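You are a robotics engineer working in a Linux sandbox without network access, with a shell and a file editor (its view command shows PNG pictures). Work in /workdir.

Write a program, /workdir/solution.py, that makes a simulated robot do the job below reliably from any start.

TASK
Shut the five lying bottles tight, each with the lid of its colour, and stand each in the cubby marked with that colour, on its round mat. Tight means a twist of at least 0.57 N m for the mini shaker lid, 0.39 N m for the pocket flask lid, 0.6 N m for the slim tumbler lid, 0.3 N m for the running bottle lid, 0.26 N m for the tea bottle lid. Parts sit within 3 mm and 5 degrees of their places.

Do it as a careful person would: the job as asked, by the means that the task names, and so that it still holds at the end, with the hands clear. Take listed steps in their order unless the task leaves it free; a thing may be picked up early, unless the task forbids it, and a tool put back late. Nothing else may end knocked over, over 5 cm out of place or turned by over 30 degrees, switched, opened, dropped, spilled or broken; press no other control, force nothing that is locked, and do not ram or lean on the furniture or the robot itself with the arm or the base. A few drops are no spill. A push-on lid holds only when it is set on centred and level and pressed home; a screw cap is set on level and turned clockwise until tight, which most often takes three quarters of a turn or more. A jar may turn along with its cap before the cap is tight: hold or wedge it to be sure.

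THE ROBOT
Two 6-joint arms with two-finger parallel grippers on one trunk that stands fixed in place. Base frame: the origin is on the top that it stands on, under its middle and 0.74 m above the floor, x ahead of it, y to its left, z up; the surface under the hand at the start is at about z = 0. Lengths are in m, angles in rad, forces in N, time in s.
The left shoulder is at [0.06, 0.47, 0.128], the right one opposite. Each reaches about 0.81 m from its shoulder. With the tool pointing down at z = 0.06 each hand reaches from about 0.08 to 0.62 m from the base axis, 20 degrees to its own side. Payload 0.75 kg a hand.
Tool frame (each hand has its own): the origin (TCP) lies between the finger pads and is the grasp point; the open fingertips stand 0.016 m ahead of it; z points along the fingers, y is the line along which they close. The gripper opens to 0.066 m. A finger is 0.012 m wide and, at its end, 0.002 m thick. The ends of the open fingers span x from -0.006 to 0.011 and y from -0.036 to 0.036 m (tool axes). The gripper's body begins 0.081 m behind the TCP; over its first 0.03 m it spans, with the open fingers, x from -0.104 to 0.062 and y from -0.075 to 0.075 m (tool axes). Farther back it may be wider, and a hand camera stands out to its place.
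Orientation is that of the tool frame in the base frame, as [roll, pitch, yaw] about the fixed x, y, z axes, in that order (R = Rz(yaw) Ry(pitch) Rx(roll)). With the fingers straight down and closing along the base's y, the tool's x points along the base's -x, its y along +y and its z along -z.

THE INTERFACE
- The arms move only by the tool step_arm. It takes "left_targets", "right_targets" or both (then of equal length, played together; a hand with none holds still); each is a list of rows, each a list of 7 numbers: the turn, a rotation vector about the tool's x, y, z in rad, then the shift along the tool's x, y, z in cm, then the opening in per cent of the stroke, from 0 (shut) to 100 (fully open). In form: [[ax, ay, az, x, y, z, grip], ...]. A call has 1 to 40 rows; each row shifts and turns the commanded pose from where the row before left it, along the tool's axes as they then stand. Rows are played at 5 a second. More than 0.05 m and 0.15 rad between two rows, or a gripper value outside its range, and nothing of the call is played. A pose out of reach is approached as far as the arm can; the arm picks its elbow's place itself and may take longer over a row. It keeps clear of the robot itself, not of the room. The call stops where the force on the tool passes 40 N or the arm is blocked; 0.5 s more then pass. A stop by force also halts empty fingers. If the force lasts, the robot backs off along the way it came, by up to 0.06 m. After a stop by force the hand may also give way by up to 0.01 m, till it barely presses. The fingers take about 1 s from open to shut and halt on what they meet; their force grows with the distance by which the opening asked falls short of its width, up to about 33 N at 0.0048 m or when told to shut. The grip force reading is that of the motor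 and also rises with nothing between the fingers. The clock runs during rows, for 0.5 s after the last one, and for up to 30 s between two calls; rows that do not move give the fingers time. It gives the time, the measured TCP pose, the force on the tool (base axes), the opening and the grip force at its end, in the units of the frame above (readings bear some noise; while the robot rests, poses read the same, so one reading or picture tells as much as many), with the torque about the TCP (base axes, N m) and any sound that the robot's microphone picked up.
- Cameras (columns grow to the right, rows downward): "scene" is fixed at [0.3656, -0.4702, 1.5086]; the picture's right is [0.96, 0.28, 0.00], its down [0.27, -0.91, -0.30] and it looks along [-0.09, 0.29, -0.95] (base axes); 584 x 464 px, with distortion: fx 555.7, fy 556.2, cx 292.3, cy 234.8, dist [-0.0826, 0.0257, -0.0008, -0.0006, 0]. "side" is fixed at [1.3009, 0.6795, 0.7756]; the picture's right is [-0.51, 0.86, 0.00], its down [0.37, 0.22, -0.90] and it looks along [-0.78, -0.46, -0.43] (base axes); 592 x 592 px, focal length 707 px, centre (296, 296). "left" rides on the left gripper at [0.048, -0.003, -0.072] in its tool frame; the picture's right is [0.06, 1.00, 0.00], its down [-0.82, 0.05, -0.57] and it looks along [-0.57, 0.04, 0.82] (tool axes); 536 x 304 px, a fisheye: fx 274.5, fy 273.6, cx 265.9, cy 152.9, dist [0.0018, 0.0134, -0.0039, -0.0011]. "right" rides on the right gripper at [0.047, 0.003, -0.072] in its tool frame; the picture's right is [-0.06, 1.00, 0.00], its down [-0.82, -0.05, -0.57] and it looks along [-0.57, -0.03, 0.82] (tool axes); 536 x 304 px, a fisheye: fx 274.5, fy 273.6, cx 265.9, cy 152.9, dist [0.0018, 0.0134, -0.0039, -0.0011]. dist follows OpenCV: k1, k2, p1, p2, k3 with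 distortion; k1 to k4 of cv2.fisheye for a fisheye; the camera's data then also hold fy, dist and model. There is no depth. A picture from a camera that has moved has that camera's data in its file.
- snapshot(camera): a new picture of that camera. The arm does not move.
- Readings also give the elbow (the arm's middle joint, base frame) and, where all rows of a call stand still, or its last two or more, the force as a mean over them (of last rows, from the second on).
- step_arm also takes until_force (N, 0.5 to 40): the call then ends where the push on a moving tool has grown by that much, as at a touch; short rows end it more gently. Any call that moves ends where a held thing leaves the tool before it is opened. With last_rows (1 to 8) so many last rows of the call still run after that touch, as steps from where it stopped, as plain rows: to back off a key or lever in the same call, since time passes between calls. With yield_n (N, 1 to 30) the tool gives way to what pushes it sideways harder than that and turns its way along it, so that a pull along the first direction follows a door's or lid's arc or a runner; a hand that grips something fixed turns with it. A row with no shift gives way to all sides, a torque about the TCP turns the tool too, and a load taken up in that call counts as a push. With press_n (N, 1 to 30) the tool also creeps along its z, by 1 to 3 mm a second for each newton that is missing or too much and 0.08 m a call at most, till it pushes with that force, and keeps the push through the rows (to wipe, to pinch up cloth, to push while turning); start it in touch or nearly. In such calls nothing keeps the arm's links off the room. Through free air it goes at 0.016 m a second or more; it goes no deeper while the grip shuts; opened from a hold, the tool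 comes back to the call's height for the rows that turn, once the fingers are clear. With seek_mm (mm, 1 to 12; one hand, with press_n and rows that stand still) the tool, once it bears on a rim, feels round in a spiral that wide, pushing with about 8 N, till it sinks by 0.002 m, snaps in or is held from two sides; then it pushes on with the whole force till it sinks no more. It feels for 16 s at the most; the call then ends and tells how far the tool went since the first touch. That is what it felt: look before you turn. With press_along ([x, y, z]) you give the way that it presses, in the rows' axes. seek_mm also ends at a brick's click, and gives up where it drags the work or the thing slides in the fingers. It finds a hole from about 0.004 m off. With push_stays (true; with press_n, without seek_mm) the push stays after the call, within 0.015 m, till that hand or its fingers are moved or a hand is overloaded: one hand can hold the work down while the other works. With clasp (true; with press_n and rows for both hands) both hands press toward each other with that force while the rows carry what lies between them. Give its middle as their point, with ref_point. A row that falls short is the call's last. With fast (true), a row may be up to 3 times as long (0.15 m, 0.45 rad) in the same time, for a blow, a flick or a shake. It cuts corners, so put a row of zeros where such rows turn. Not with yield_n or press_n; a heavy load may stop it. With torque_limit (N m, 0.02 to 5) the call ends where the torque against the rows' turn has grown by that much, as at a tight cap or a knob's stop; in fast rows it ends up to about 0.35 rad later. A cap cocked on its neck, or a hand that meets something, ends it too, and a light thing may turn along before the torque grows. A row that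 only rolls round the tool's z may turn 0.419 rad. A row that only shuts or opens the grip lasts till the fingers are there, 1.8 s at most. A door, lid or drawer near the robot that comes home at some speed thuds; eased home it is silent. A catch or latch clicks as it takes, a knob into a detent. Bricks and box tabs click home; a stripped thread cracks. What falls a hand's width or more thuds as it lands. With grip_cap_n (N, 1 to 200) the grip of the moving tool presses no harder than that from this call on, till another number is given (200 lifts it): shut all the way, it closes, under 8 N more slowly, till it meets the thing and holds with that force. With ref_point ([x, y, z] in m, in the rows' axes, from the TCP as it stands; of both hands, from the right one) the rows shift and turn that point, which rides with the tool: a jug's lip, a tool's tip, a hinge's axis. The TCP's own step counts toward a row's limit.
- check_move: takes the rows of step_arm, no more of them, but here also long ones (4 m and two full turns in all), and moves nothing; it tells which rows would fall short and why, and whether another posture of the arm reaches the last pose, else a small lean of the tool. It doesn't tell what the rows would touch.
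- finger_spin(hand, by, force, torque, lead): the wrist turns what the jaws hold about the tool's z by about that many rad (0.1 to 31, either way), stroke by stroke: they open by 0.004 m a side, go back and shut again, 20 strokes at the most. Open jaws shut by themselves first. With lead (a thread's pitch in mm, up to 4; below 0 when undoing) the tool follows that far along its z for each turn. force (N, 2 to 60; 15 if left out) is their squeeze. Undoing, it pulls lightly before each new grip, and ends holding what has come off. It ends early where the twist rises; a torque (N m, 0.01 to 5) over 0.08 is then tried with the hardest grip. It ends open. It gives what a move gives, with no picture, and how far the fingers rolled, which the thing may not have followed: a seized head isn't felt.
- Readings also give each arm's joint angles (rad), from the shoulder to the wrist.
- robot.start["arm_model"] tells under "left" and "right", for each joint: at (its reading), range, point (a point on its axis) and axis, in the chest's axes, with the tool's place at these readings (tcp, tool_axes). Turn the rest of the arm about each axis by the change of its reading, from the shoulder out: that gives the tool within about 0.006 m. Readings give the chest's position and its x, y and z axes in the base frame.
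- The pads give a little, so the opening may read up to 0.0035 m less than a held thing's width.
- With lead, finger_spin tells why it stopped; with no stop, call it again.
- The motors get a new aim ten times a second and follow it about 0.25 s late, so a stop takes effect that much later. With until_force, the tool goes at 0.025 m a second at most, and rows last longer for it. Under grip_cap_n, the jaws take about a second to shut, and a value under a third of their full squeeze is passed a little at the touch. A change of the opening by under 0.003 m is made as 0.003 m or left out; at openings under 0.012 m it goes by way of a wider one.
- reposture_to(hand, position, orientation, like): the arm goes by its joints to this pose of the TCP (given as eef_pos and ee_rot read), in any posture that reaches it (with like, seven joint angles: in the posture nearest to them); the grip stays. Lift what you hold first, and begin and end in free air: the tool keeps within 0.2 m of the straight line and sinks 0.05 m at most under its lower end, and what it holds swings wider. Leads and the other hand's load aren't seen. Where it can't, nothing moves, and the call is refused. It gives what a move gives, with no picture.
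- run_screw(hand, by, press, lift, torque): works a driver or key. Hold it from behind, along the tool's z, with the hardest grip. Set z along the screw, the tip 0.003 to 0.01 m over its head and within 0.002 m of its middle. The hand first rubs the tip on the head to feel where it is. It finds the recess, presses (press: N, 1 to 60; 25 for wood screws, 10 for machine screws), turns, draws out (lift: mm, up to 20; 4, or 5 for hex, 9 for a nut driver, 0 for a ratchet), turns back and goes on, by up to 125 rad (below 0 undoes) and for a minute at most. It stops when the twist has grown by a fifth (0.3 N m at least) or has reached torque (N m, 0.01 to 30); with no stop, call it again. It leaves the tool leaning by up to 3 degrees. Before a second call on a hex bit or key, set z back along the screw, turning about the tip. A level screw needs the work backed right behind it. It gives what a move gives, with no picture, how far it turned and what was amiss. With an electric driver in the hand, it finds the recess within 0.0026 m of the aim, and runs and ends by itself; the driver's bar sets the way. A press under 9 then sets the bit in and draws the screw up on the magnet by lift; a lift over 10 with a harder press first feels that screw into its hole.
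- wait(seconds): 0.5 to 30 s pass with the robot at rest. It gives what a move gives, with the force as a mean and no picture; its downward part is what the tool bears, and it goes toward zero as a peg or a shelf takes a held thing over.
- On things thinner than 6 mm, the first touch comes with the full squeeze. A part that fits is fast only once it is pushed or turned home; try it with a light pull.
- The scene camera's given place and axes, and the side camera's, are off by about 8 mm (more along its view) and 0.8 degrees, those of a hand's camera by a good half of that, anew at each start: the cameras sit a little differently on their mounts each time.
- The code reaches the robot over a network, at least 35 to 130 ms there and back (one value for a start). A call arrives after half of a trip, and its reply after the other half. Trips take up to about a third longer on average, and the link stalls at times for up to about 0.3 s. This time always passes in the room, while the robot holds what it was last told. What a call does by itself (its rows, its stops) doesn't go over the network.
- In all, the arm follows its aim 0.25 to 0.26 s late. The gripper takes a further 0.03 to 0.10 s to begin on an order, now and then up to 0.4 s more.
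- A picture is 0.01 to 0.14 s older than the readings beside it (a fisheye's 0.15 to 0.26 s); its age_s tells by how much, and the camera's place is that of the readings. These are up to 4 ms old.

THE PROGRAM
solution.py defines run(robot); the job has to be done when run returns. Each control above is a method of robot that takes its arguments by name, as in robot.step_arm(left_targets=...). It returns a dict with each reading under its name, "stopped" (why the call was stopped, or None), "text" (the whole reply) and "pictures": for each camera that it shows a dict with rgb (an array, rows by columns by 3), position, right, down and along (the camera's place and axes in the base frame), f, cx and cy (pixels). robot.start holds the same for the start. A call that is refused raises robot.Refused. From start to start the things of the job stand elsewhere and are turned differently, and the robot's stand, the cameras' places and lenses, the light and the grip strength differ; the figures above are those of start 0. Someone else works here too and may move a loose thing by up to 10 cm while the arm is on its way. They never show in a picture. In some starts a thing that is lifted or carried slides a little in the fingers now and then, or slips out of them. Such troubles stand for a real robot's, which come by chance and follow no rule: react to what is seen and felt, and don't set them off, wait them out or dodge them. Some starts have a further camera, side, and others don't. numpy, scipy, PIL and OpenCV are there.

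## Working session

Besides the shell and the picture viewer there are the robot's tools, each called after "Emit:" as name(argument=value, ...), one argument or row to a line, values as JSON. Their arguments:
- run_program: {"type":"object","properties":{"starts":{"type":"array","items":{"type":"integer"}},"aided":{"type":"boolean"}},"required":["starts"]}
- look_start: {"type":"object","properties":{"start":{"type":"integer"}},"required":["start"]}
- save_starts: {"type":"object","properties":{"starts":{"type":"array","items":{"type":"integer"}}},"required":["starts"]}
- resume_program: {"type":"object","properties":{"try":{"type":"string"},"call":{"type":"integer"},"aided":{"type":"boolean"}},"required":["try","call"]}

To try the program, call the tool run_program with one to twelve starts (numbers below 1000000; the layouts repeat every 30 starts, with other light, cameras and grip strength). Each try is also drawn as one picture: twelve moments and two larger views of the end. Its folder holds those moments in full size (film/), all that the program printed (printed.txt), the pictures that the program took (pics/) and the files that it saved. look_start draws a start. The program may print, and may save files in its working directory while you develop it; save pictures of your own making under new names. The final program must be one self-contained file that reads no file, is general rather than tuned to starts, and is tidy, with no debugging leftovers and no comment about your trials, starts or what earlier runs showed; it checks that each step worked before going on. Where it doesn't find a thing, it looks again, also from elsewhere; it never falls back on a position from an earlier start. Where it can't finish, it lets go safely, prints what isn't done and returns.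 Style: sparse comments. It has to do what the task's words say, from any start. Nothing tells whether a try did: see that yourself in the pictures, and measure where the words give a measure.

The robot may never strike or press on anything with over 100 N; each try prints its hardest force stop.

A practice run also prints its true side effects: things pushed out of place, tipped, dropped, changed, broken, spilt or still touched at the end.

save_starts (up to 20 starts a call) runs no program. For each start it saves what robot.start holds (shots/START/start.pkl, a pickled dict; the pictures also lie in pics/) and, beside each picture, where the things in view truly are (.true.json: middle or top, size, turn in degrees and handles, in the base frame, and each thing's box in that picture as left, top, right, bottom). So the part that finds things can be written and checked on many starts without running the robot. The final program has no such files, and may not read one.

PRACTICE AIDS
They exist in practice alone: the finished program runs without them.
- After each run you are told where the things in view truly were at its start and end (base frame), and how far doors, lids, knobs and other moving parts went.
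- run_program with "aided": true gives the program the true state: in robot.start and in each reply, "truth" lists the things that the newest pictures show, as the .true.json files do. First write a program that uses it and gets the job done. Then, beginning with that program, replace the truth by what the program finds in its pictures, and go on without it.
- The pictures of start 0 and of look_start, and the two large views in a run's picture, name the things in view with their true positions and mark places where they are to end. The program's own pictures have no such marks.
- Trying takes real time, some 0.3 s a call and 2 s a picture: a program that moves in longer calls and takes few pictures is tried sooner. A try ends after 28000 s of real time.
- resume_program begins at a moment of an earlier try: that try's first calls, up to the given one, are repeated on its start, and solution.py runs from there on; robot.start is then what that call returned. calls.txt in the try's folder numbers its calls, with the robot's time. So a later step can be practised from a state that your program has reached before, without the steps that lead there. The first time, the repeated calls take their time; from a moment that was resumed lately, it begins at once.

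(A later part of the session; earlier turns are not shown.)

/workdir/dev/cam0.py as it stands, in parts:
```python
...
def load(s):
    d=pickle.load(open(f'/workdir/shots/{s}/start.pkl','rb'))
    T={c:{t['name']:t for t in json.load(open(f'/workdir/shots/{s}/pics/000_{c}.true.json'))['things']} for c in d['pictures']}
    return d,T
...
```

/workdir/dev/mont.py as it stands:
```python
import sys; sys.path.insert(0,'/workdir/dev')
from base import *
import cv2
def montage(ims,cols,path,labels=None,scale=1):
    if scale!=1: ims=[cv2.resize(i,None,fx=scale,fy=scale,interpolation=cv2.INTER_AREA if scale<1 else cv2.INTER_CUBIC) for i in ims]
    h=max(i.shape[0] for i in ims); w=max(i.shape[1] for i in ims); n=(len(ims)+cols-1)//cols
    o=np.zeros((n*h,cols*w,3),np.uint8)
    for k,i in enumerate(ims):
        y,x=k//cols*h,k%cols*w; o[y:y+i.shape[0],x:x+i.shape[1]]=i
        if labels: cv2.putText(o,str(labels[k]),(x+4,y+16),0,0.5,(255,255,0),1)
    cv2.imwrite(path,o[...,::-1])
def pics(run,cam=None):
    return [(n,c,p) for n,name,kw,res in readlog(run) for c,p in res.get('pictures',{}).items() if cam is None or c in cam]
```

```bash
cd /workdir; cat src/50_scene.py src/55_plans.py
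```

```text
# ---------------------------------------------------------------- finding and following things

UPRIGHT, LYING, OVERTURNED = 0, np.pi / 2, np.pi  # how far the axis of a resting thing leans
CIRCLE = level(np.arange(12) * np.pi / 6)


def resting(shape, lean, x, y, yaw, floor=0.0):
    """Poses of a thing at rest with its middle over x, y; its top points toward yaw when it lies."""
    height = shape.radius if lean == LYING else shape.height / 2
    return placed(x, y, floor + height, yaw) @ turn(1, lean) @ shift(-shape.middle)


class Thing(Frame):
    def __init__(self, belief, model, shape, lean):
        super().__init__(belief, resting(shape, lean, 0, 0, 0), np.zeros(6), shape=shape)
        self.model, self.facing, self.moves = model, 0, 0
        self.found = self.tight = self.shelved = False

    @property
    def name(self):
        return self.model.name + ' lid' * (self.shape is self.model.lid)

    @property
    def two_faced(self):
        return self.model.steel and self.shape is self.model.bottle

    @property
    def middle(self):
        return apply(self.T, self.shape.middle)

    @property
    def lean(self):
        return (UPRIGHT, LYING, OVERTURNED)[int(round(angle_between(self.T[:3, 2], Z) / LYING))]

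    def rest_at(self, T, sigma):
        self.put(T, [0, 0, 0.1 * (abs(T[2, 2]) < 0.5), sigma, sigma, 0], pivot=apply(T, self.shape.middle))
        self.found = True

    def unsettle(self, by=0.008):
        """Allows for a slide between the fingers, or for a push along the table."""
        if self.parent:
            self.loosen(by * np.array([1, 12, 1, 0.75, 0.06, 0.75]))
        else:
            self.loosen(by * np.array([0, 0, 12 * (self.lean == LYING), 1, 1, 0]))


class World:
    TABLE = np.arange(0.1, 0.54, 0.006), np.arange(-0.7, 0.7, 0.006)

    def __init__(self, robot):
        self.robot, self.reading, self.belief = robot, robot.start, Belief()
        self.arms = {side: Arm(self, side) for side in SIDE}
        self.bottles = {tint: Thing(self.belief, m, m.bottle, LYING) for tint, m in MODELS.items()}
        self.lids = {tint: Thing(self.belief, m, m.lid, UPRIGHT) for tint, m in MODELS.items()}
        self.rack = Frame(self.belief, np.eye(4), np.zeros(6), shape=Rack([]))
        self.cameras, self.views = {}, {name: View(picture) for name, picture in robot.start['pictures'].items()}
        for name, view in self.views.items():
            if name in SIDE:
                tool, mount = self.arms[name].tool, inverse(read_pose(self.reading, name)) @ view.stated
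                self.cameras[name] = Frame(self.belief, mount, [0.3 * DEG] * 3 + [0.005] * 3, tool)
                fit(view, self.cameras[name], [tool])
            else:
                pivot = Frame(self.belief, shift(0.35 * X), [0.5 * DEG] * 3 + [0.02, 0.02, 0.012])
                self.cameras[name] = Frame(self.belief, inverse(pivot.T) @ view.stated, np.zeros(6), pivot)

    @property
    def wanted(self):
        return [*self.bottles.values(), *self.lids.values()]

    @property
    def things(self):
        return [thing for thing in self.wanted if thing.found]

    @property
    def scenery(self):
        return [self.rack, *self.things, *(Balls(*arm.spheres()) for arm in self.arms.values())]

    def space(self, side, ignore=(), width=OPEN, load=None, other_arm=False):
        things = [(t.T, t.shape) for t in self.things if t not in ignore]
        return Space(side, width, self.rack, things, other_arm and self.arms[OTHER[side]].spheres(), load)

    def snapshot(self, name):
        picture = self.robot.snapshot(camera=name)['pictures'][name]
        self.views[name] = View(picture, self.views[name].white)

    def colours(self, name, points):
        """What the newest picture shows at these points; black outside it."""
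        view = self.views[name]
        px = view.project(apply(inverse(self.cameras[name].T), points.reshape(-1, 3)))
        inside = view.inside(px)
        px = np.where(inside[:, None], px, 0).round().astype(int)
        return (view.image[px[:, 1], px[:, 0]] * inside[:, None]).reshape(points.shape)

    def find_rack(self, name):
        """Looks for the top board with its five tags, and reads their order."""
        along, across = grid([0.008, 0.027], np.linspace(-0.028, 0.028, 3))
        tags = np.array([np.c_[along, across + k * Rack.PITCH, along * 0 + Rack.TOP] for k in range(-2, 3)])
        along, across = grid([-0.048, -0.008], np.linspace(-0.318, 0.318, 16))
        board = np.c_[along, across, along * 0 + Rack.TOP]
        x, y, yaw = grid(np.arange(0.08, 0.36, 0.007), np.arange(-0.2, 0.2, 0.008), np.arange(-12, 13, 3) * DEG)
        poses = placed(x, y, 0, yaw)
        colours = self.colours(name, apply(poses, board))
        wooden = (likeness(colours, 'wood') - likeness(colours, 'grey')).mean(1)
        likely = np.argsort(-wooden)[:3000]
        colours = self.colours(name, apply(poses[likely], tags.reshape(-1, 3)))
        tinted = np.array([likeness(colours, tint).reshape(-1, 5, 6).mean(2) for tint in MODELS])
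        orders = np.array(list(itertools.permutations(range(5))))
        match = tinted[orders, :, range(5)].mean(1) + wooden[likely]
        order, best = np.unravel_index(match.argmax(), match.shape)
        if (tinted[orders[order], best, range(5)] > 0.4).sum() < 2:
            return False
        self.rack.shape = Rack([list(MODELS)[k] for k in orders[order]])
        self.rack.put(poses[likely[best]], [0, 0, 2 * DEG, 0.1, 0.1, 0])
        self.align(name, self.rack, self.rack.T[:3, 3])
        fit(self.views[name], self.cameras[name], [self.rack])
        self.rack.loosen([0, 0, 0.3 * DEG, 0.005, 0.005, 0])
        return True

    def sight_line(self, name, thing):
        """Two directions across the line of sight to a thing, and how it moves along them with the belief."""
        camera, middle = self.cameras[name], apply(thing.T, thing.shape.middle)
        across = np.linalg.svd([middle - camera.T[:3, 3]])[2][1:]
        return across, across @ (about(middle) @ (thing.motion() - camera.motion()))[3:]

    def align(self, name, thing, point):
        """Takes in that the middle of a thing shows roughly where point does."""
        across, J = self.sight_line(name, thing)
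        self.belief.learn(J, across @ (point - apply(thing.T, thing.shape.middle)), 0.004, 4)

    def guesses(self, name, thing, lean, least=0.3):
        """Resting poses in which the thing would cover patches of its colour, the likeliest first."""
        shape, eye = thing.shape, self.cameras[name].T[:3, 3]
        scenery = [(t.T, t.shape) for t in [self.rack, *self.things] if t is not thing]

        def cover(poses, filling):
            points = apply(poses, filling)
            colours = self.colours(name, points)
            tinted = (likeness(colours, shape.tint) + 2 * likeness(colours, shape.tint, True)) / 3
            tinted[tinted > 0] *= unhidden(eye, points[tinted > 0], scenery, shape.tint)
            return (tinted - likeness(colours, 'grey') / 2).mean(1)

        x, y = grid(*self.TABLE)
        spots = apply(inverse(self.rack.T), np.c_[x, y, 0 * x + Rack.FLOOR])
        x, y = (a[self.rack.shape.distance(spots) > 0.01] for a in (x, y))
        patch = cover(placed(*apply(resting(shape, lean, x, y, 0), shape.middle).T), 0.017 * CIRCLE)
        likely = np.argsort(-patch)[:300]
        k, yaw = grid(likely[patch[likely] > 0.1], np.arange(0, np.pi, 7.5 * DEG) if lean == LYING else [0.0])
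        x, y = x[k.astype(int)], y[k.astype(int)]
        poses = resting(shape, lean, x, y, yaw)
        centring = shift(shape.middle - Z * shape.painted.mean()) if lean == LYING else np.eye(4)
        scores = cover(poses @ centring, shape.filling())
        for _ in range(2):
            if not len(scores) or scores.max() < least:
                return
            best = scores.argmax()
            scores[np.hypot(x - x[best], y - y[best]) < 0.03 + shape.height / 2] = 0
            yield poses[best] @ centring

    def stripes(self, name, thing, T):
        """How much the picture is striped lengthwise, like bare steel, where the bottle's neck would be."""
        eye = self.cameras[name].T[:3, 3]
        h, a = grid(thing.shape.height - np.array([0.003, 0.006, 0.009]),
                    bearing(apply(inverse(T), eye)) + np.linspace(-1, 1, 9))
        points = apply(T, thing.model.neck * level(a) + Z * h[:, None])
        bright = self.colours(name, points).max(-1)
        scenery = [(other.T, other.shape) for other in self.scenery if other is not thing]
        if bright.min() == 0 or not unhidden(eye, points, scenery).all():
            return np.nan
        return np.abs(np.diff(bright.reshape(3, 9), 2).mean(0)).mean()

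    def check_facing(self, name, bottle):
        """A steel bottle's colour ends alike at foot and neck, so the neck's shine tells which is which."""
        T = bottle.shape.end_for_end(bottle.T)
        bottle.facing += np.nan_to_num(self.stripes(name, bottle, bottle.T) - self.stripes(name, bottle, T))
        if bottle.facing < 0:
            bottle.facing = -bottle.facing
            self.set_at(name, bottle, T)
            fit(self.views[name], self.cameras[name], [bottle], self.scenery)

    def set_at(self, name, thing, T):
        thing.rest_at(T, 0.1)
        self.align(name, thing, thing.middle)

    def trial(self, name, thing, place):
        """How well a thing fits the picture after place() has set it somewhere; nothing changes."""
        saved, state, axis = self.belief.copy(), dict(vars(thing)), thing.T[:3, 2]
        place()
        seen = fit(self.views[name], self.cameras[name], [thing], self.scenery).get(thing)
        score, alike = 0, axis @ thing.T[:3, 2]
        if seen and seen.support > max(24 if name in SIDE else 10, 0.3 * seen.count, 2 * seen.against):
            score = (seen.support - seen.against) * (1 if alike > 0.5 else 0.9 if alike < -0.5 else 0.6)
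        self.belief.restore(saved)
        vars(thing).update(state)
        return score

    def find(self, name, thing, least=0):
        """Sets a thing where the newest picture shows it best, if that scores more than least."""
        options = [thing.unsettle] * thing.found
        for lean in () if thing.parent else (UPRIGHT, LYING):
            for T in self.guesses(name, thing, lean):
                ways = sorted([T, thing.shape.end_for_end(T)], key=lambda way: -way[:3, 2] @ thing.T[:3, 2])
                for T in [T] if lean == UPRIGHT else ways[:1] if thing.two_faced else ways:
                    options.append(lambda T=T: self.set_at(name, thing, T))
        scores = [self.trial(name, thing, place) for place in options]
        if max(scores, default=0) <= least:
            return False
        options[int(np.argmax(scores))]()
        thing.facing = 0.05
        return True

    def study(self, name):
        """Corrects the belief by the newest picture, and searches it for what is not where it was."""
        view, camera = self.views[name], self.cameras[name]
        loose = [t for t in self.things if not t.parent and not t.shelved]
        known = [self.rack, *(t for t in self.things if not t.shelved)] if name in SIDE else loose
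        for thing in sorted(loose, key=lambda t: angle_between(t.middle - camera.T[:3, 3], camera.T[:3, 2])):
            J = self.sight_line(name, thing)[1]
            if name not in SIDE:
                thing.unsettle(0.003)
            elif np.trace(J @ self.belief.P @ J.T) > 0.011 ** 2:
                for T in itertools.islice(self.guesses(name, thing, thing.lean, 0.65), 1):
                    self.align(name, thing, apply(T, thing.shape.middle))
        before = self.belief.copy()
        seen = fit(view, camera, known, self.scenery)
        doubtful = [t for t in self.things if t in seen and seen[t].against > 4 + 0.4 * seen[t].support]
        if doubtful:
            self.belief.restore(before)
            fit(view, camera, [t for t in known if t not in doubtful], self.scenery)
        for thing in self.wanted:
            old = seen[thing] if thing in doubtful else None
            if old or not thing.found:
                if self.find(name, thing, max(0, old.support - old.against + 5) if old else 0):
                    seen.update(fit(view, camera, [thing], self.scenery))
                elif old and old.against > max(15, 2 * old.support, 0.4 * old.count) and not thing.parent:
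                    thing.found = False
        for thing in self.things:
            if thing in seen and not thing.parent:
                if thing.two_faced and thing.lean == LYING:
                    self.check_facing(name, thing)
                if name not in SIDE:
                    thing.unsettle(0.003)
        return seen

    def look(self, name):
        self.snapshot(name)
        return self.study(name)


# ---------------------------------------------------------------- plans
# A grip is a tool pose in a round thing's frame; it heads along the frame's x, which may be twirled at will.

HEADINGS = np.arange(24) * 15 * DEG
SWEEP = np.linspace(90, -90, 7) * DEG  # headings of a screwing stroke that keep the hand's bulge off the rack
FEASIBLE = 0.002


def grip_at(height, pitch, camera_on_top=False, short=0.0):
    return aim([0, 0, height], 0, pitch * DEG, np.pi * camera_on_top) @ shift(-Z * short)


def crown_grip(thing):
    """From straight above, on a lid."""
    return grip_at(thing.model.skirt + thing.model.seat * (thing.shape is thing.model.shut) - 0.003, 90)


def holding_grips(bottle):
    return [grip_at(bottle.model.bottle.height - 0.055, pitch) for pitch in (3, 10)]


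def carrying_grips(thing):
    model = thing.model
    if thing.shape is model.lid:
        return [grip_at(model.skirt - 0.004, pitch, top) for pitch in (90, 70, 50) for top in (False, True)]
    if thing.shape is model.bottle or thing.lean == LYING:
        return [grip_at(thing.shape.height / 2 + 0.015, pitch, top) for pitch in (10, 25) for top in (False, True)]
    return [crown_grip(thing)] + [grip_at(0.1, pitch, top) for pitch in (15, 40) for top in (False, True)]


def release_width(thing, grip):
    return thing.shape.girth(grip[2, 3]) + 0.008


def rate_stand(world, side, thing, grip, poses, ignore=()):
    """How well an arm can take a thing at these poses, or set it there."""
    ignore, tools = [thing, *ignore], poses @ grip
    empty, loaded = (world.space(side, ignore, OPEN, load) for load in (None, (inverse(grip), thing.shape)))
    scores = loaded.rating(tools)
    good = scores > 0
    scores[good] = np.min([scores[good], empty.rating(tools[good] @ shift(-Z * 0.045), 0.55),
                           loaded.rating(shift(Z * 0.025) @ tools[good], 0.55)], 0)
    return scores


def plan_pick(world, side, thing, grip, ignore=()):
    """The best way for the thing's x to point when it is gripped, and its rating."""
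    toward = -Z[None] if thing.lean == LYING else level(HEADINGS)
    scores = rate_stand(world, side, thing, grip, twirled(thing.T, toward), ignore)
    return scores.max(), toward[scores.argmax()]


def plan_shutting(world, bottle):
    """Which arm holds the bottle, by which grip and where, while the other screws the lid on."""
    model, lid = bottle.model, world.lids.get(bottle.model.tint)
    best = (-1, None)
    for holder, screwer in OTHER.items():
        picks = [(plan_pick(world, holder, bottle, grip)[0], grip) for grip in holding_grips(bottle)]
        fetch = plan_pick(world, screwer, lid, crown_grip(lid))[0] if lid else 1
        if min(fetch, max(score for score, _ in picks)) < FEASIBLE:
            continue
        x, y = grid(np.arange(0.3, 0.44, 0.01), np.arange(-0.02, 0.13, 0.01) * SIDE[screwer])
        above = world.space(screwer, [bottle, lid])
        strokes = np.min([above.rating(placed(x, y, 0, SWEEP[:, None]) @ grip_at(height + model.skirt, 90), stretch)
                          for height, stretch in ((model.seat, 0.75), (model.seat + 0.035, 0.55))], (0, 1))
        k, heading = grid(np.flatnonzero(strokes > 0), np.arange(70, 171, 10) * DEG * SIDE[screwer])
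        k = k.astype(int)
        poses = placed(x[k], y[k], 0, heading)
        for pick, grip in picks if len(k) else ():
            scores = np.minimum(strokes[k], rate_stand(world, holder, bottle, grip, poses, [lid]))
            score = min(scores.max(), pick + 0.005, fetch + 0.005) if pick >= FEASIBLE else -1
            best = max(best, (score, (bottle, holder, grip, poses[scores.argmax()])), key=lambda plan: plan[0])
    return best


def lane(place, grip, way, shares):
    """Tool poses from a bottle's place in a cubby (share 0) out to the open (share 1)."""
    swing, dip, rise = way
    late = (1.5 * shares - 0.5).clip(0)
    out = placed(-0.085 * shares, 0, rise * shares)
    return place @ turn(2, swing * late) @ out @ grip @ turn(1, -dip * shares)


def cubby(world, bottle, heading):
    return world.rack.T @ placed(*world.rack.shape.mat(bottle.model.tint), np.pi + heading)


def plan_lane(world, side, bottle, grip, place, loaded):
    """The best way into a cubby with the bottle, or out of it with the fingers just clear of it."""
    if loaded:
        space = world.space(side, [bottle], bottle.shape.girth(grip[2, 3]), (inverse(grip), bottle.shape))
    else:
        space = world.space(side, [bottle], release_width(bottle, grip))
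    ways = grid(np.array([0, -20, 20, -40, 40]) * DEG, np.array([0, 8, 16]) * DEG, [0.012, 0.03]).T
    poses = np.array([lane(place, grip, way, np.linspace(0.125, 1, 8)) for way in ways])
    ratings = space.rating(poses, 0.6)
    scores = ratings.min(1) + 0.1 * ratings[:, -1] - np.abs(ways) @ [0.001, 0.003, 0]
    return ratings[scores.argmax()].min(), ways[scores.argmax()]


def plan_shelving(world, bottle):
    """Which arm stands a shut bottle in its cubby, by which grip and heading."""
    model, finals = bottle.model, []
    headings = np.array([0, -3, 3, -6, 6]) * DEG
    heights = (0.08, 0.1, model.seat + model.skirt / 2)
    for side, height, pitch in itertools.product(SIDE, heights, range(10, 46, 5)):
        grip = grip_at(height + 0.004 * (pitch > 20), pitch, True, 0.006)
        space = world.space(side, [bottle], release_width(bottle, grip), (inverse(grip), bottle.shape))
        scores = space.rating(cubby(world, bottle, headings) @ grip)
        finals.append((scores.max(), side, grip, headings[scores.argmax()]))
    best = (-1, None)
    for score, side, grip, heading in sorted(finals, key=lambda final: -final[0]):
        if score > max(best[0], 0):
            score = min(score, plan_pick(world, side, bottle, grip)[0])
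        for loaded in (True, False):
            if score > max(best[0], 0):
                score = min(score, plan_lane(world, side, bottle, grip, cubby(world, bottle, heading), loaded)[0])
        best = max(best, (score, (bottle, side, grip, heading)), key=lambda plan: plan[0])
    return best


def free_spots(world, thing):
    """Places on the table for a thing, and how well each keeps it out of the way."""
    x, y = grid(np.arange(0.2, 0.48, 0.03), np.arange(-0.6, 0.61, 0.03))
    points = np.c_[x, y, 0 * x + 0.02]
    room = np.min([t.shape.distance(apply(inverse(t.T), points)) for t in [world.rack, *world.things] if t is not thing], 0)
    room -= thing.shape.radius
    ahead, aside, _ = apply(inverse(world.rack.T), points).T
    if thing.shape is thing.model.lid:
        merit = np.minimum(room, 0.05) + np.minimum(np.abs(y), 0.25) / 2 + np.minimum(ahead, 0.15) / 4
    else:
        merit = np.minimum(room, 0.12) + np.minimum(np.abs(aside), 0.47) / 2
    usable = (room > 0.025) & ((ahead > 0) | (np.abs(aside) > Rack.HALF))
    return x[usable], y[usable], merit[usable]


def plan_spot(world, side, thing, grip):
    """Where an arm best stands a thing, so that the arm that needs it next can take it."""
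    model = thing.model
    x, y, merit = free_spots(world, thing)
    if thing.shape is model.lid:
        user, next_grip = 'left' if world.bottles[model.tint].middle[1] < 0 else 'right', crown_grip(thing)
    elif thing.tight:
        user, next_grip = 'left' if cubby(world, thing, 0)[1, 3] > -0.03 else 'right', grip_at(0.1, 20, True)
    else:
        user, next_grip = side, holding_grips(thing)[-1]
    poses = placed(x[:, None], y[:, None], 0, HEADINGS[::2])
    wanted = rate_stand(world, user, thing, next_grip, poses).max(1)
    poses, merit = poses[wanted > 0], (merit + 4 * wanted)[wanted > 0]
    scores = rate_stand(world, side, thing, grip, poses)
    value = np.where(scores > FEASIBLE, 4 * scores + merit[:, None], -1)
    return (value.max(), poses.reshape(-1, 4, 4)[value.argmax()]) if value.size else (-1, None)


def plan_moving(world, thing):
    """Which arm moves a thing out of the way, and by which grip."""
    picks = [(plan_pick(world, side, thing, grip)[0] - 0.003 * abs(grip[0, 2]), side, grip)
             for side in SIDE for grip in carrying_grips(thing)]
    best = (-1, None)
    for side in SIDE:
        ranked = sorted((pick for pick in picks if pick[1] == side), key=lambda pick: -pick[0])
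        for score, _, grip in ranked[:2]:
            if score > 0:
                value = plan_spot(world, side, thing, grip)[0]
                best = max(best, (value + 4 * score if value > 0 else -1, (thing, side, grip)), key=lambda plan: plan[0])
    return best
```

```bash
cd /workdir; cat src/60_task.py dev/wrap.py dev/sim.py dev/g.sh dev/show.py
```

```text
# ---------------------------------------------------------------- the steps of the job

def parked(side):
    return aim([0.27, 0.55 * SIDE[side], 0.3], 0, 90 * DEG)


def lookouts(side):
    s = SIDE[side]
    return [aim([0.38, 0.37 * s, 0.24], 0, 105 * DEG),
            aim([0.38, 0.12 * s, 0.25], -60 * s * DEG, 90 * DEG, -1.2 * s),
            aim([0.37, 0.2 * s, 0.24], -145 * s * DEG, 30 * DEG, np.pi)]


class Job:
    SETBACKS = 12

    def __init__(self, robot):
        self.world = World(robot)
        self.arms, self.bottles, self.lids = self.world.arms, self.world.bottles, self.world.lids

    # ------------------------------------------------------------ looking

    def park(self, *arms):
        for arm in arms or self.arms.values():
            if apart(arm.T, parked(arm.side))[0] > 0.06:
                arm.travel(parked(arm.side))

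    def survey(self):
        world = self.world
        fixed = [name for name in world.cameras if name not in SIDE]
        for name in fixed:
            if not world.rack.shape.order:
                world.find_rack(name)
        self.park()
        for name in fixed:
            if name == fixed[0] or not all(thing.found for thing in world.wanted):
                world.snapshot(name)
                if world.rack.shape.order or world.find_rack(name):
                    world.study(name)
        for arm in self.arms.values():
            for T in lookouts(arm.side):
                arm.travel(T)
                world.snapshot(arm.side)
                if world.rack.shape.order or world.find_rack(arm.side):
                    world.study(arm.side)
            self.park(arm)
        if not world.rack.shape.order:
            raise Trouble('the cubbies are not in sight')

    def watch(self, arm, thing):
        """Looks at a thing through a hand's camera; it has to be there."""
        for _ in range(2):
            seen = self.world.look(arm.side).get(thing)
            if thing.found and (not seen or seen.support > 0.5 * seen.against):
                return
        if not thing.parent:
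            thing.found = False
        raise Trouble('the %s is not where it should be' % thing.name)

    # ------------------------------------------------------------ taking and setting down

    def close_on(self, arm, thing, grip, toward):
        """Shuts the fingers on a thing that lies between them."""
        arm.settle(twirled(thing.T, toward) @ grip)
        arm.grip(0)
        if abs(arm.width + 0.001 - thing.shape.girth(grip[2, 3])) > 0.004:
            raise Trouble('the %s hand did not get hold of the %s' % (arm.side, thing.name))
        self.attach(arm, thing, grip, toward)

    def attach(self, arm, thing, grip, toward):
        T = inverse(arm.T) @ twirled(thing.T, toward)
        centred = apply(T, Z * grip[2, 3])
        T = shift(centred * [1, 0, 1]) @ pose(rotation(-T[1, 2] * np.cross(T[:3, 2], Y)), 0) @ shift(-centred) @ T
        thing.put(T, [0.3 * DEG, 0.8 * DEG, 0.3 * DEG, 0.0012, 0.0003, 0.0012], arm.tool, np.zeros(3))
        arm.load = thing

    def release(self, arm, width=OPEN, floor=0.0):
        """Lets go of a thing that stands upright."""
        thing = arm.load
        arm.grip(width)
        arm.load, foot = None, thing.T[:3, 3]
        self.world.set_at(arm.side, thing, placed(*foot[:2], floor, bearing(thing.T[:3, 0])))

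    def pick(self, arm, thing, grip):
        """Comes at a thing by sight, planning anew if it has been moved, and lifts it."""
        for _ in range(4):
            score, toward = plan_pick(self.world, arm.side, thing, grip)
            if score < 0:
                break
            planned, lean = thing.T, thing.lean

            def stays():
                self.watch(arm, thing)
                return (thing.lean == lean and angle_between(thing.T[:3, 2], planned[:3, 2]) < 0.2
                        and np.linalg.norm(thing.middle - apply(planned, thing.shape.middle)) < 0.02)

            def short_by(distance):
                return twirled(thing.T, toward) @ grip @ shift(-Z * distance)

            clear = 0.045 if thing.shape is thing.model.lid or abs(grip[2, 2]) > 0.99 else 0.06
            arm.travel(short_by(clear), 0.015)
            if not stays():
                continue
            arm.glide(short_by(clear - 0.012))
            if not stays():
                continue
            arm.settle(short_by(clear - 0.015), 0.002)
            arm.glide(short_by(0), 0.04)
            if not stays():
                arm.glide(arm.T @ shift(-Z * clear))
                continue
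            self.close_on(arm, thing, grip, toward)
            arm.glide(shift(Z * 0.025) @ arm.T)
            self.watch(arm, thing)
            return
        raise Trouble('the %s hand cannot take the %s' % (arm.side, thing.name))

    def lower(self, arm, T):
        """Lowers the load from just over the pose T till it is borne."""
        thing, start = arm.load, T @ inverse(arm.load.local)
        for depth in np.arange(0.002, 0.012, 0.003):
            arm.glide(shift(-Z * depth) @ start, 0.03)
            if arm.T[2, 3] > start[2, 3] - depth + 0.0015:
                return
        raise Trouble('the %s meets nothing to stand on' % thing.name)

    def stand(self, arm, T):
        """Carries the load to the upright pose T and lets go of it there."""
        thing = arm.load
        arm.travel(shift(Z * 0.025) @ T @ inverse(thing.local), 0.015)
        self.watch(arm, thing)
        arm.glide(shift(Z * 0.006) @ T @ inverse(thing.local))
        self.lower(arm, T)
        self.release(arm)

    def move(self, thing, side, grip):
        arm = self.arms[side]
        thing.moves += 1
        self.park(self.arms[OTHER[side]])
        self.pick(arm, thing, grip)
        self.put_aside(arm)

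    def put_aside(self, arm):
        thing = arm.load
        value, T = plan_spot(self.world, arm.side, thing, inverse(thing.local))
        if value < 0:
            raise Trouble('no place for the %s' % thing.name)
        self.stand(arm, T)
        arm.glide(arm.T @ shift(-Z * 0.05))
        self.watch(arm, thing)

    # ------------------------------------------------------------ shutting a bottle

    def shut(self, bottle, side, grip, station):
        holder, screwer, model = self.arms[side], self.arms[OTHER[side]], bottle.model
        lid = self.lids.get(model.tint)
        if lid:
            self.park(holder)
            self.pick(screwer, lid, crown_grip(lid))
            screwer.travel(self.waiting_pose(screwer), 0.015)
        else:
            self.park(screwer)
        self.pick(holder, bottle, grip)
        self.stand(holder, station)
        self.watch(holder, bottle)
        self.close_on(holder, bottle, grip, station[:3, 0])
        if lid:
            self.set_on(screwer, bottle, lid)
        else:
            screwer.travel(self.crown(bottle, SWEEP[0], 0.035), 0.01)
            self.watch(screwer, bottle)
        self.screw(screwer, bottle)
        screwer.glide(shift(Z * 0.035) @ screwer.T)
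        self.release(holder)
        holder.glide(holder.T @ shift(-Z * 0.055))
        self.watch(holder, bottle)

    def waiting_pose(self, arm):
        poses = placed(*grid([0.34, 0.38, 0.42], np.array([0.18, 0.24, 0.3]) * SIDE[arm.side]), 0.19) @ grip_at(0, 90)
        space = self.world.space(arm.side, [arm.load], arm.width, (arm.load.local, arm.load.shape))
        return poses[space.rating(poses).argmax()]

    def crown(self, bottle, heading, above=0.0):
        return twirled(bottle.T, level(heading)) @ shift(Z * above) @ crown_grip(bottle)

    def set_on(self, arm, bottle, lid):
        """Sets the held lid on the bottle's neck."""
        world, model = self.world, bottle.model
        heading = 20 * DEG * SIDE[arm.side]

        def over(height, aside=0.0):
            mouth = twirled(bottle.T, level(heading)) @ shift([0, aside, bottle.shape.height + height])
            return mouth @ inverse(lid.local)

        def depth():
            return bottle.shape.height - apply(inverse(bottle.T), lid.T[:3, 3])[2]

        arm.travel(over(0.014, 0.04 * SIDE[arm.side]), 0.01)
        self.watch(arm, bottle)
        arm.glide(over(0.008))
        for _ in range(2):
            self.watch(arm, lid)
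            arm.settle(over(0.005))
        arm.glide(over(-0.008), 0.02)
        if depth() < 0.0055:
            arm.play([], 2, press_n=6, seek_mm=5)
        if depth() < 0.0055:
            arm.glide(over(0.015))
            raise Trouble('the %s does not go onto the neck' % lid.name)
        arm.load, bottle.shape = None, model.shut
        del world.lids[model.tint]

    def screw(self, arm, bottle):
        """Turns the lid clockwise, stroke by stroke, till it takes its twist."""
        model, turned, idle, firm = bottle.model, 0, [], 0
        while turned < 7 * np.pi and firm < 3:
            if arm.opening:
                arm.roll(bearing(-arm.T[:3, 0]) - SWEEP[0], 0.35)
                arm.settle(self.crown(bottle, SWEEP[0], max(0, model.travel - model.lead * turned) - 0.002), 0.002)
                arm.grip(0)
                if abs(arm.width + 0.001 - 2 * model.lid.radius) > 0.004:
                    raise Trouble('the %s hand did not get hold of the %s lid' % (arm.side, model.name))
            start = bearing(-arm.T[:3, 0])
            stopped = arm.roll(start - SWEEP[-1], 0.13, model.lead, torque_limit=0.15)
            turned += start - bearing(-arm.T[:3, 0])
            print('stroke', round(turned, 2), arm.twist, stopped)
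            if not stopped:
                idle.append(arm.twist)
            else:
                taken = self.tighten(arm, 1.3 * model.twist, min(idle, default=0.2))
                bottle.tight = taken >= 1.3 * model.twist
                firm += taken > 0.5 * model.twist
            arm.grip(OPEN)
            if bottle.tight:
                return
        raise Trouble('the %s lid does not get tight' % model.name)

    def tighten(self, arm, twist, idle):
        """Inches on till the twist beyond the wrist's own friction is reached; gives the most that was felt."""
        felt = [0]
        while len(felt) < 18 and felt[-1] < twist:
            arm.roll(0.025, 0.013)
            felt.append(arm.twist - idle)
        print('inch', np.round(felt, 2), idle)
        return max(felt)

    # ------------------------------------------------------------ standing a bottle in its cubby

    def off_mat(self, bottle):
        return np.linalg.norm((bottle.T - cubby(self.world, bottle, 0))[:2, 3])

    def slide(self, arm, place, grip, way, start, end):
        path = solve_joints(arm.side, lane(place, grip, way, np.linspace(start, end, 9)))
        if not followable(path):
            raise Trouble('the %s arm cannot follow the way to the cubby' % arm.side)
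        arm.follow(path, 0.04)

    def seat(self, arm, T):
        """Lowers the load onto the pose T, and again with a better aim if it strays on the way down."""
        bottle, stray = arm.load, np.zeros(3)
        for _ in range(3):
            aimed = shift(-stray / 2) @ T
            arm.settle(shift(Z * 0.004) @ aimed @ inverse(bottle.local), 0.0015)
            self.lower(arm, aimed)
            stray = (bottle.T - T)[:3, 3] * [1, 1, 0]
            if np.linalg.norm(stray) < 0.0014:
                return

    def shelve(self, bottle, side, grip, heading):
        world, arm = self.world, self.arms[side]

        def hover():
            return shift(Z * 0.004) @ cubby(world, bottle, heading)

        self.park(self.arms[OTHER[side]])
        self.pick(arm, bottle, grip)
        room, way = plan_lane(world, side, bottle, inverse(bottle.local), hover(), True)
        if room < -0.003:
            raise Trouble('the way to the %s cubby is not free' % bottle.model.tint)
        arm.travel(lane(hover(), inverse(bottle.local), way, np.ones(1))[0], 0.012)
        for start, end in ((1, 0.8), (0.8, 0.4), (0.4, 0)):
            self.watch(arm, bottle)
            self.slide(arm, hover(), inverse(bottle.local), way, start, end)
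        for attempt in range(4):
            self.watch(arm, bottle)
            self.seat(arm, cubby(world, bottle, heading))
            self.release(arm, release_width(bottle, grip), Rack.FLOOR)
            self.watch(arm, bottle)
            place = twirled(bottle.T, hover()[:3, 0])
            out = plan_lane(world, side, bottle, grip, place, False)[1]
            self.slide(arm, place, grip, out, 0, 0.6)
            self.watch(arm, bottle)
            print('off mat', (bottle.T - cubby(self.world, bottle, 0))[:2, 3] * 1000)
            if self.off_mat(bottle) < 0.0016 + 0.0003 * attempt or attempt == 3:
                break
            self.slide(arm, twirled(bottle.T, hover()[:3, 0]), grip, out, 0.6, 0)
            self.close_on(arm, bottle, grip, hover()[:3, 0])
            arm.glide(shift(Z * 0.004) @ arm.T)
        self.slide(arm, place, grip, out, 0.6, 1)
        self.watch(arm, bottle)
        bottle.shelved = True
        arm.grip(OPEN)

    # ------------------------------------------------------------ choosing what to do

    def next_step(self):
        world = self.world
        pending = [bottle for bottle in self.bottles.values() if bottle.found and not bottle.shelved]
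        shut = [bottle for bottle in pending if bottle.tight]
        for bottle in sorted(shut, key=lambda b: abs(b.middle[1])):
            if bottle.lean == UPRIGHT:
                score, plan = plan_shelving(world, bottle)
                if score > FEASIBLE:
                    return self.shelve, plan
        for bottle in shut:
            if bottle.lean != UPRIGHT or abs(bottle.middle[1]) < 0.3 and bottle.moves < 3:
                score, plan = plan_moving(world, bottle)
                if score > 0:
                    return self.move, plan
        ready = [b for b in pending if not b.tight and (b.model.tint not in self.lids or self.lids[b.model.tint].found)]
        score, plan = max((plan_shutting(world, bottle) for bottle in ready), key=lambda p: p[0], default=(-1, None))
        print('shutting', score)
        if score > 0.005:
            return self.shut, plan
        awkward = [thing for thing in world.things if not thing.shelved and thing.moves < 3]
        for thing in sorted(awkward, key=lambda t: 0.2 * t.moves + abs(t.middle[1])):
            value, move = plan_moving(world, thing)
            if value > 0 and (score < FEASIBLE or not thing.moves):
                return self.move, move
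        if score > FEASIBLE:
            return self.shut, plan
        raise Trouble('nothing more is in sight and within reach')

    def let_go(self):
        """Sets down whatever is still held and takes both hands out of the way."""
        for arm in sorted(self.arms.values(), key=lambda arm: -arm.T[2, 3]):
            thing = arm.load
            if thing and arm.width < 0.02:
                thing.rest_at(resting(thing.shape, thing.lean, *thing.middle[:2], 0), 0.1)
                arm.load, thing.found = None, False
            elif thing and thing.lean == UPRIGHT and thing.T[2, 3] < 0.004:
                self.release(arm)
            elif thing:
                self.put_aside(arm)
            arm.grip(OPEN)
            self.park(arm)

    def work(self):
        for _ in range(self.SETBACKS):
            try:
                self.let_go()
                self.survey()
                while not all(bottle.shelved for bottle in self.bottles.values()):
                    step, plan = self.next_step()
                    print('STEP', step.__name__, plan[0].name, plan[1], self.world.reading['clock'])
                    step(*plan)
                return
            except (Trouble, self.world.robot.Refused) as trouble:
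                print('Setback:', trouble)


def run(robot):
    job = Job(robot)
    job.work()
    job.let_go()
    for bottle in job.bottles.values():
        if not bottle.shelved:
            print('Not done: the %s is not %s.' % (bottle.name, 'in its cubby' if bottle.tight else 'shut and in its cubby'))
"""dev harness: logs, overlays, errors against the truth, saved states"""
import core, pickle, time, builtins, traceback
from core import *
from base import Log
from aid import truth_frame,diff
np.set_printoptions(precision=2,suppress=True,linewidth=200)
G={}
def note(*a): builtins.print(G['r'].n,*a,file=G['f'],flush=True)
def say(*a):
    note(*a)
    if a[0] in ('STEP','Setback:') or str(a[0]).startswith('Not'): builtins.print(G['r'].n,*[str(x)[:150] for x in a])
    if a[0]=='Setback:': note(traceback.format_exc(limit=-4))
core.print=say
def short(t): return t.shape.tint[:2]+('L' if t.shape is t.model.lid else 'S' if t.shape is t.model.shut else '') if hasattr(t,'model') else 'rack'
_snap=World.snapshot
def snap(w,name):
    res=w.robot.snapshot(camera=name); w.views[name]=View(res['pictures'][name],w.views[name].white); G['truth']={t['name']:t for t in res.get('truth',[])}
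World.snapshot=snap
_study=World.study
def study(w,name):
    T0=w.cameras[name].T; S=_study(w,name); out=[]
    for t,x in S.items():
        if x.support+x.against<8: continue
        e=''; tr=G.get('truth',{}).get(getattr(t,'name',0))
        if tr and t.found:
            sh,T=truth_frame(tr)
            if 'lid' in t.name: T=shift([*tr['centre'][:2],tr['foot_top_z'][0]])
            e='(%.0f,%.0f,%.0f'%tuple((t.T-T)[:3,3]*1000)+('|%.0fd)'%(angle_between(t.T[:3,2],T[:3,2])/DEG) if angle_between(t.T[:3,2],T[:3,2])>1.5*DEG else ')')
        out.append('%s%s:%d/%d%s'%(short(t),'*'*bool(t.parent),x.support,x.against,e))
    note('look',name,'d%.1f'%(apart(T0,w.cameras[name].T)[0]*1000),' '.join(out),' '.join('MISS '+short(t) for t in w.wanted if not t.found))
    if S: np.save('dbg_%03d.npy'%w.robot.n,np.vstack([np.c_[x.pixels,np.where(x.sure<.3,0,1+(np.abs(x.miss)>1))] for x in S.values()]))
    return S
World.study=study
def save(job):
    r=job.world.robot; job.world.robot=None; pickle.dump(job,open('w_%03d.pkl'%r.n,'wb')); job.world.robot=r
def trace(cls,name,keep=False):
    f=getattr(cls,name)
    def g(s,*a,**k):
        note('>',name,*[getattr(x,'side',None) or short(x) for x in a if isinstance(x,(Arm,Thing))])
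        if keep: save(s)
        return f(s,*a,**k)
    g.__name__=name; setattr(cls,name,g)
for n in ('pick','stand','close_on','release','put_aside','let_go','survey'): trace(Job,n)
for n in ('next_step','set_on','screw'): trace(Job,n,True)
_glide=Arm.glide
def glide(a,T,*x,**k):
    _glide(a,T,*x,**k); note('  glide',a.side[0],diff(T,a.T).round(1),'q3 %.2f'%a.q[2])
Arm.glide=glide
def start(robot):
    G['r']=Log(robot); G['f']=open('debug.txt','w'); G['t']=time.time(); return G['r']
def resume(robot,run,n):
    r=start(robot); r.n=n; job=pickle.load(open('/workdir/runs/%s/w_%03d.pkl'%(run,n),'rb')); job.world.robot=r
    for t in job.world.wanted:
        m=MODELS[t.model.tint]; t.shape=m.lid if t.shape is t.model.lid else m.shut if t.shape is t.model.shut else m.bottle; t.model=m
    return job
def steps(job,count=99):
    while count and not all(b.shelved for b in job.bottles.values()):
        step,plan=job.next_step(); say('STEP',step.__name__,plan[0].name,plan[1]); step(*plan); count-=1
def full(robot,setbacks=3):
    Job.SETBACKS=setbacks; core.run(start(robot)); builtins.print('end',G['r'].n,G['r'].last['clock'],'real %.0f'%(time.time()-G['t']))
"""kinematic dry run: perfect arms, no vision"""
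import core
from core import *
import pickle,json,time,sys,glob
from aid import truth_frame
from p1 import world
class Fake:
    class Refused(Exception): pass
    def __init__(s,start): s.start=start; s.r={k:v for k,v in start.items() if k!='pictures'}; s.cmd={h:read_pose(start,h) for h in SIDE}; s.n=0; s.turn=0; s.low=1
    def step_arm(s,**kw):
        h='left' if 'left_targets' in kw else 'right'; rows=kw[h+'_targets']; assert 1<=len(rows)<=40,len(rows); r=dict(s.r); r['stopped']=None; s.n+=1; a=s.job.arms[h]
        for row in rows:
            assert np.linalg.norm(row[3:6])<=5 and (np.linalg.norm(row[:3])<=.15 or abs(row[2])<.419 and not any(row[:2]+row[3:6])),row
            s.cmd[h]=s.cmd[h]@pose(rotation(row[:3]),np.array(row[3:6])/100); r['clock']+=.2
            if 'torque_limit' in kw:
                s.turn+=row[2]
                if s.turn>9: r['stopped']='torque'; s.turn=0; break
        T=s.cmd[h]
        if a.load and a.load.lean==UPRIGHT:
            z=(T@a.load.local)[2,3]; fl=.012*(a.load.T[0,3]<s.job.world.rack.T[0,3]+.05 and abs(a.load.T[1,3])<.35)
            T=s.cmd[h]=shift(Z*max(0,fl-z))@T
        r['clock']+=.5; r[h+'_eef_pos']=T[:3,3]; r[h+'_ee_rot']=Rotation.from_matrix(T[:3,:3]).as_euler('xyz'); r[h+'_joint angles']=np.insert(solve_joints(h,T),2,0)
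        g=rows[-1][6]*.00066; r[h+'_ft_torque']=[0,0,1.2 if len(rows)==3 else .17]
        if g==0:
            t=min(s.job.world.things,key=lambda t:t.shape.distance(apply(inverse(t.T),T[:3,3]))); g=t.shape.girth(min(apply(inverse(t.T),T[:3,3])[2],t.model.seat+t.model.skirt-.003)) if not a.load else r[h+'_width']
        r[h+'_width']=g; s.r=r; return r
core.yielding=lambda side,q:(np.full(6,1e-9),np.zeros(6)); Linkage.PLAY=np.zeros(6)
out=[]
def say(*a):
    if a[0] in('STEP','Setback:'): out.append(' '.join(map(str,a[1:4 if a[0]=='STEP' else 9])).replace('running bottle','G').replace('mini shaker','P').replace('pocket flask','B').replace('slim tumbler','C').replace('tea bottle','O').replace(' left','<').replace(' right','>').replace(' lid','l'))
    if a[0]=='shutting': out.append('(%.0f)'%(a[1]*1000))
core.print=say
def make(s):
    w0=world(s); w0.study('scene'); p=w0.rack.T[:2,3]; p=[min((.164,.214),key=lambda v:abs(v-p[0])),min((0,.05),key=lambda v:abs(v-p[1]))]
    f=Fake(w0.robot.start); j=Job(f); f.job=j; w=j.world; w.belief.x[:]=0; w.rack.shape=w0.rack.shape; w.rack.put(shift([*p,0]),np.zeros(6))
    w1=world(s)
    for t,u in zip(w.wanted,w1.wanted): t.rest_at(u.T,.001)
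    w.look=lambda n:{}; w.snapshot=w.study=lambda n:{}
    return j,f,p
if __name__=='__main__':
  for s in map(int,sys.argv[1].split(',')):
    t0=time.time(); out.clear(); j,f,p=make(s); Job.SETBACKS=3
    try: j.work()
    except Exception as e:
        import traceback; traceback.print_exc()
    print(s,p,'OK' if all(b.shelved for b in j.bottles.values()) else 'FAIL','calls',f.n,'t %.0f cpu %.0f'%(f.r['clock'],time.time()-t0),', '.join(out),flush=True)
#!/bin/bash
# g.sh RUN from to [width]
awk -v a=$2 -v b=$3 '($1 ~ /^[0-9]+$/ && $1>=a && $1<=b)' /workdir/runs/$1/debug.txt | cut -c1-${4:-170}
from mont import *
import sys
run=sys.argv[1]; want=list(map(int,sys.argv[2].split(','))); cols=int(sys.argv[3]) if len(sys.argv)>3 else 3; sc=float(sys.argv[4]) if len(sys.argv)>4 else 1
P=[(n,c,p) for n,c,p in pics('/workdir/runs/'+run) if n in want]
import os
ims=[]
for n,c,p in P:
    f='/workdir/runs/%s/dbg_%03d.png'%(run,n)
    im=cv2.resize(p['rgb'],None,fx=sc,fy=sc,interpolation=cv2.INTER_CUBIC)
    f='/workdir/runs/%s/dbg_%03d.npy'%(run,n)
    if os.path.exists(f) and len(sys.argv)<=5:
        for x,y,k in np.load(f): cv2.circle(im,(int((x+.5)*sc),int((y+.5)*sc)),1,[(90,90,255),(0,255,0),(255,0,0)][int(k)],-1)
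    ims.append(im)
montage(ims,cols,'/workdir/pics/m.png',['%d %s'%(n,c) for n,c,p in P])
```

```bash
cd /workdir/dev; export OMP_NUM_THREADS=1; python3 show.py 018_start1 638,645,649,651,658,660,690,691 3 1; ./g.sh 018_start1 630 700 200 | grep -v glide
```

```text
631 look right d1.3 rack:40/1 grS:49/45(-2,-2,0) orS:38/0(-2,-2,0) 
633 look right d0.3 rack:40/0 grS:45/49(-2,-2,0) orS:43/0(-2,-2,0) 
636 look right d1.0 rack:41/0 grS:65/57(-2,-2,0) orS:74/2(-2,-2,0) 
636 > close_on right grS
639 look right d0.9 rack:23/0 grS*:58/56(-2,-3,-1) orS:60/0(-1,-2,0) 
641 look right d0.9 rack:42/0 grS*:64/40(-2,-2,-0) orS:25/4(-2,-2,0) 
643 look right d0.4 rack:28/1 grS*:55/54(-2,-1,-0) orS:31/2(-2,-2,0) 
645 look right d1.0 grS*:53/27(-2,-1,0) orS:26/0(-2,-2,0) 
647 look right d0.2 rack:24/0 grS*:12/8(-3,-2,0) 
649 > release right
651 look right d0.7 rack:29/0 grS:33/6(-4,-2,0) 
653 look right d1.1 rack:39/0 grS:23/12(-3,-1,0) orS:22/3(-2,-2,0) 
653 off mat [ 1.49 -2.82]
654 > close_on right grS
658 look right d0.5 rack:24/0 grS*:12/9(-2,-2,-0) 
660 > release right
662 look right d0.5 rack:26/0 grS:20/10(-3,-2,0) 
664 look right d1.1 rack:37/0 grS:20/10(-2,-2,0) orS:22/3(-2,-2,0) 
664 off mat [ 1.31 -1.85]
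665 > close_on right grS
670 look right d0.6 rack:23/0 grS*:13/7(-4,-2,0) 
672 > release right
674 look right d0.6 rack:26/0 grS:18/5(-3,-2,0) 
676 look right d1.0 rack:39/0 grS:18/10(-2,-2,0) orS:24/2(-2,-2,0) 
676 off mat [ 3.35 -0.82]
677 > close_on right grS
682 look right d0.5 rack:26/0 grS*:22/3(-3,-3,0) 
684 > release right
686 look right d0.5 rack:25/0 grS:22/6(-3,-2,0) 
688 look right d0.8 rack:38/0 grS:21/10(-3,-2,0) orS:22/1(-2,-2,0) 
688 off mat [ 2.97 -1.28]
690 look right d0.4 rack:90/0 grS:4/25 MISS grS
691 look right d0.1 rack:88/1 MISS grS
691 Setback: the running bottle is not where it should be
691 Traceback (most recent call last):
691 > let_go
694 > survey
695 look scene d0.0  MISS grS
696 look side d8.5 orS:31/2(-1,-2,0) MISS grS
698 look left d0.6 rack:16/0 MISS grS
700 look left d0.0  MISS grS
```

View /workdir/pics/m.png

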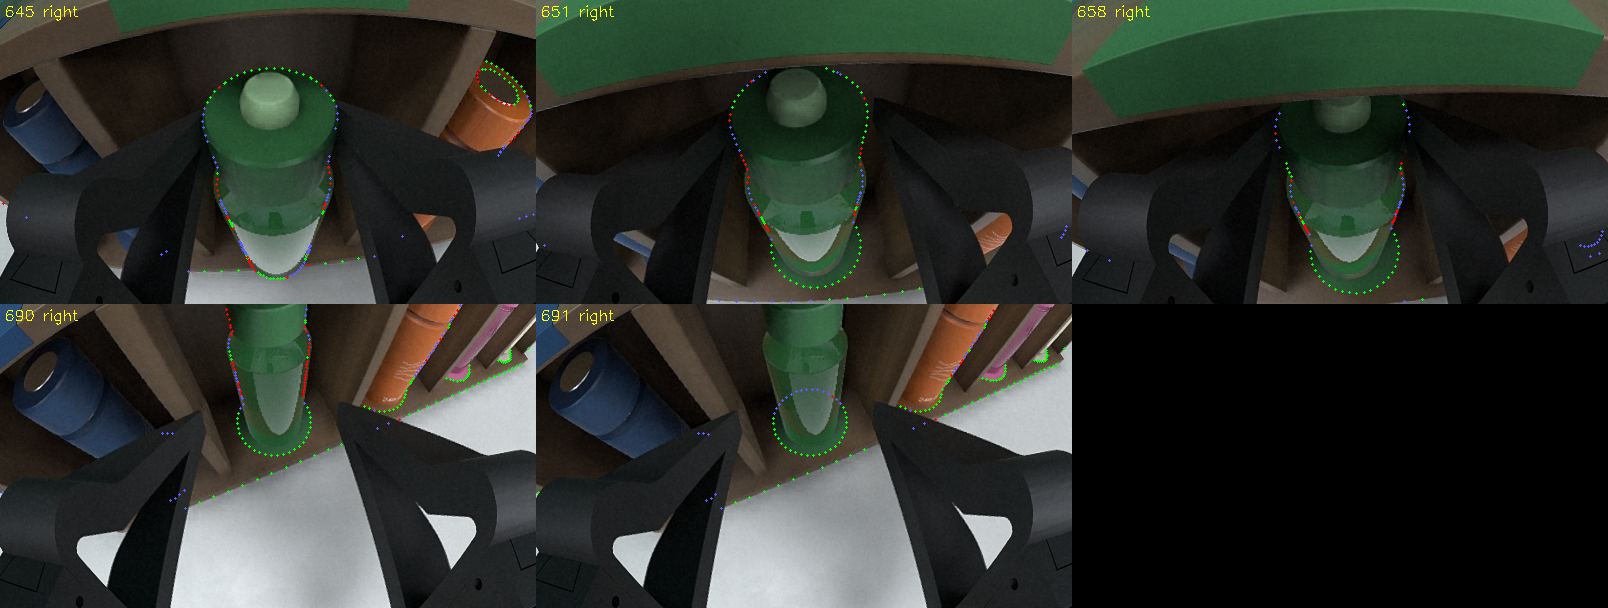

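```bash
cd /workdir/dev; export OMP_NUM_THREADS=1; cat mont.py; cat > zoom.py <<'EOF'
from mont import *
import sys,os
# zoom.py run n:x0:y0:x1:y1,... scale gamma
run=sys.argv[1]; sc=float(sys.argv[3]); gam=float(sys.argv[4]) if len(sys.argv)>4 else 1
P={n:p for n,c,p in pics('/workdir/runs/'+run)}
ims=[];names=[]
for spec in sys.argv[2].split(','):
    n,x0,y0,x1,y1=map(int,spec.split(':'))
    im=P[n]['rgb'][y0:y1,x0:x1]; im=(255*(im/255.)**gam).astype(np.uint8)
    im=cv2.resize(im,None,fx=sc,fy=sc,interpolation=cv2.INTER_CUBIC)
    f='/workdir/runs/%s/dbg_%03d.npy'%(run,n)
    if os.path.exists(f) and len(sys.argv)<=5:
        for x,y,k in np.load(f): cv2.circle(im,(int((x+.5-x0)*sc),int((y+.5-y0)*sc)),1,[(90,90,255),(0,255,0),(255,0,0)][int(k)],-1)
    ims.append(im); names.append(str(n))
montage(ims,min(4,len(ims)),'/workdir/pics/m.png',names)
EOF
python3 zoom.py 018_start1 690:210:0:340:170,645:190:50:350:290,633:190:0:350:240 3 0.6
```

```text
import sys; sys.path.insert(0,'/workdir/dev')
from base import *
import cv2
def montage(ims,cols,path,labels=None,scale=1):
    if scale!=1: ims=[cv2.resize(i,None,fx=scale,fy=scale,interpolation=cv2.INTER_AREA if scale<1 else cv2.INTER_CUBIC) for i in ims]
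    h=max(i.shape[0] for i in ims); w=max(i.shape[1] for i in ims); n=(len(ims)+cols-1)//cols
    o=np.zeros((n*h,cols*w,3),np.uint8)
    for k,i in enumerate(ims):
        y,x=k//cols*h,k%cols*w; o[y:y+i.shape[0],x:x+i.shape[1]]=i
        if labels: cv2.putText(o,str(labels[k]),(x+4,y+16),0,0.5,(255,255,0),1)
    cv2.imwrite(path,o[...,::-1])
def pics(run,cam=None):
    return [(n,c,p) for n,name,kw,res in readlog(run) for c,p in res.get('pictures',{}).items() if cam is None or c in cam]
```

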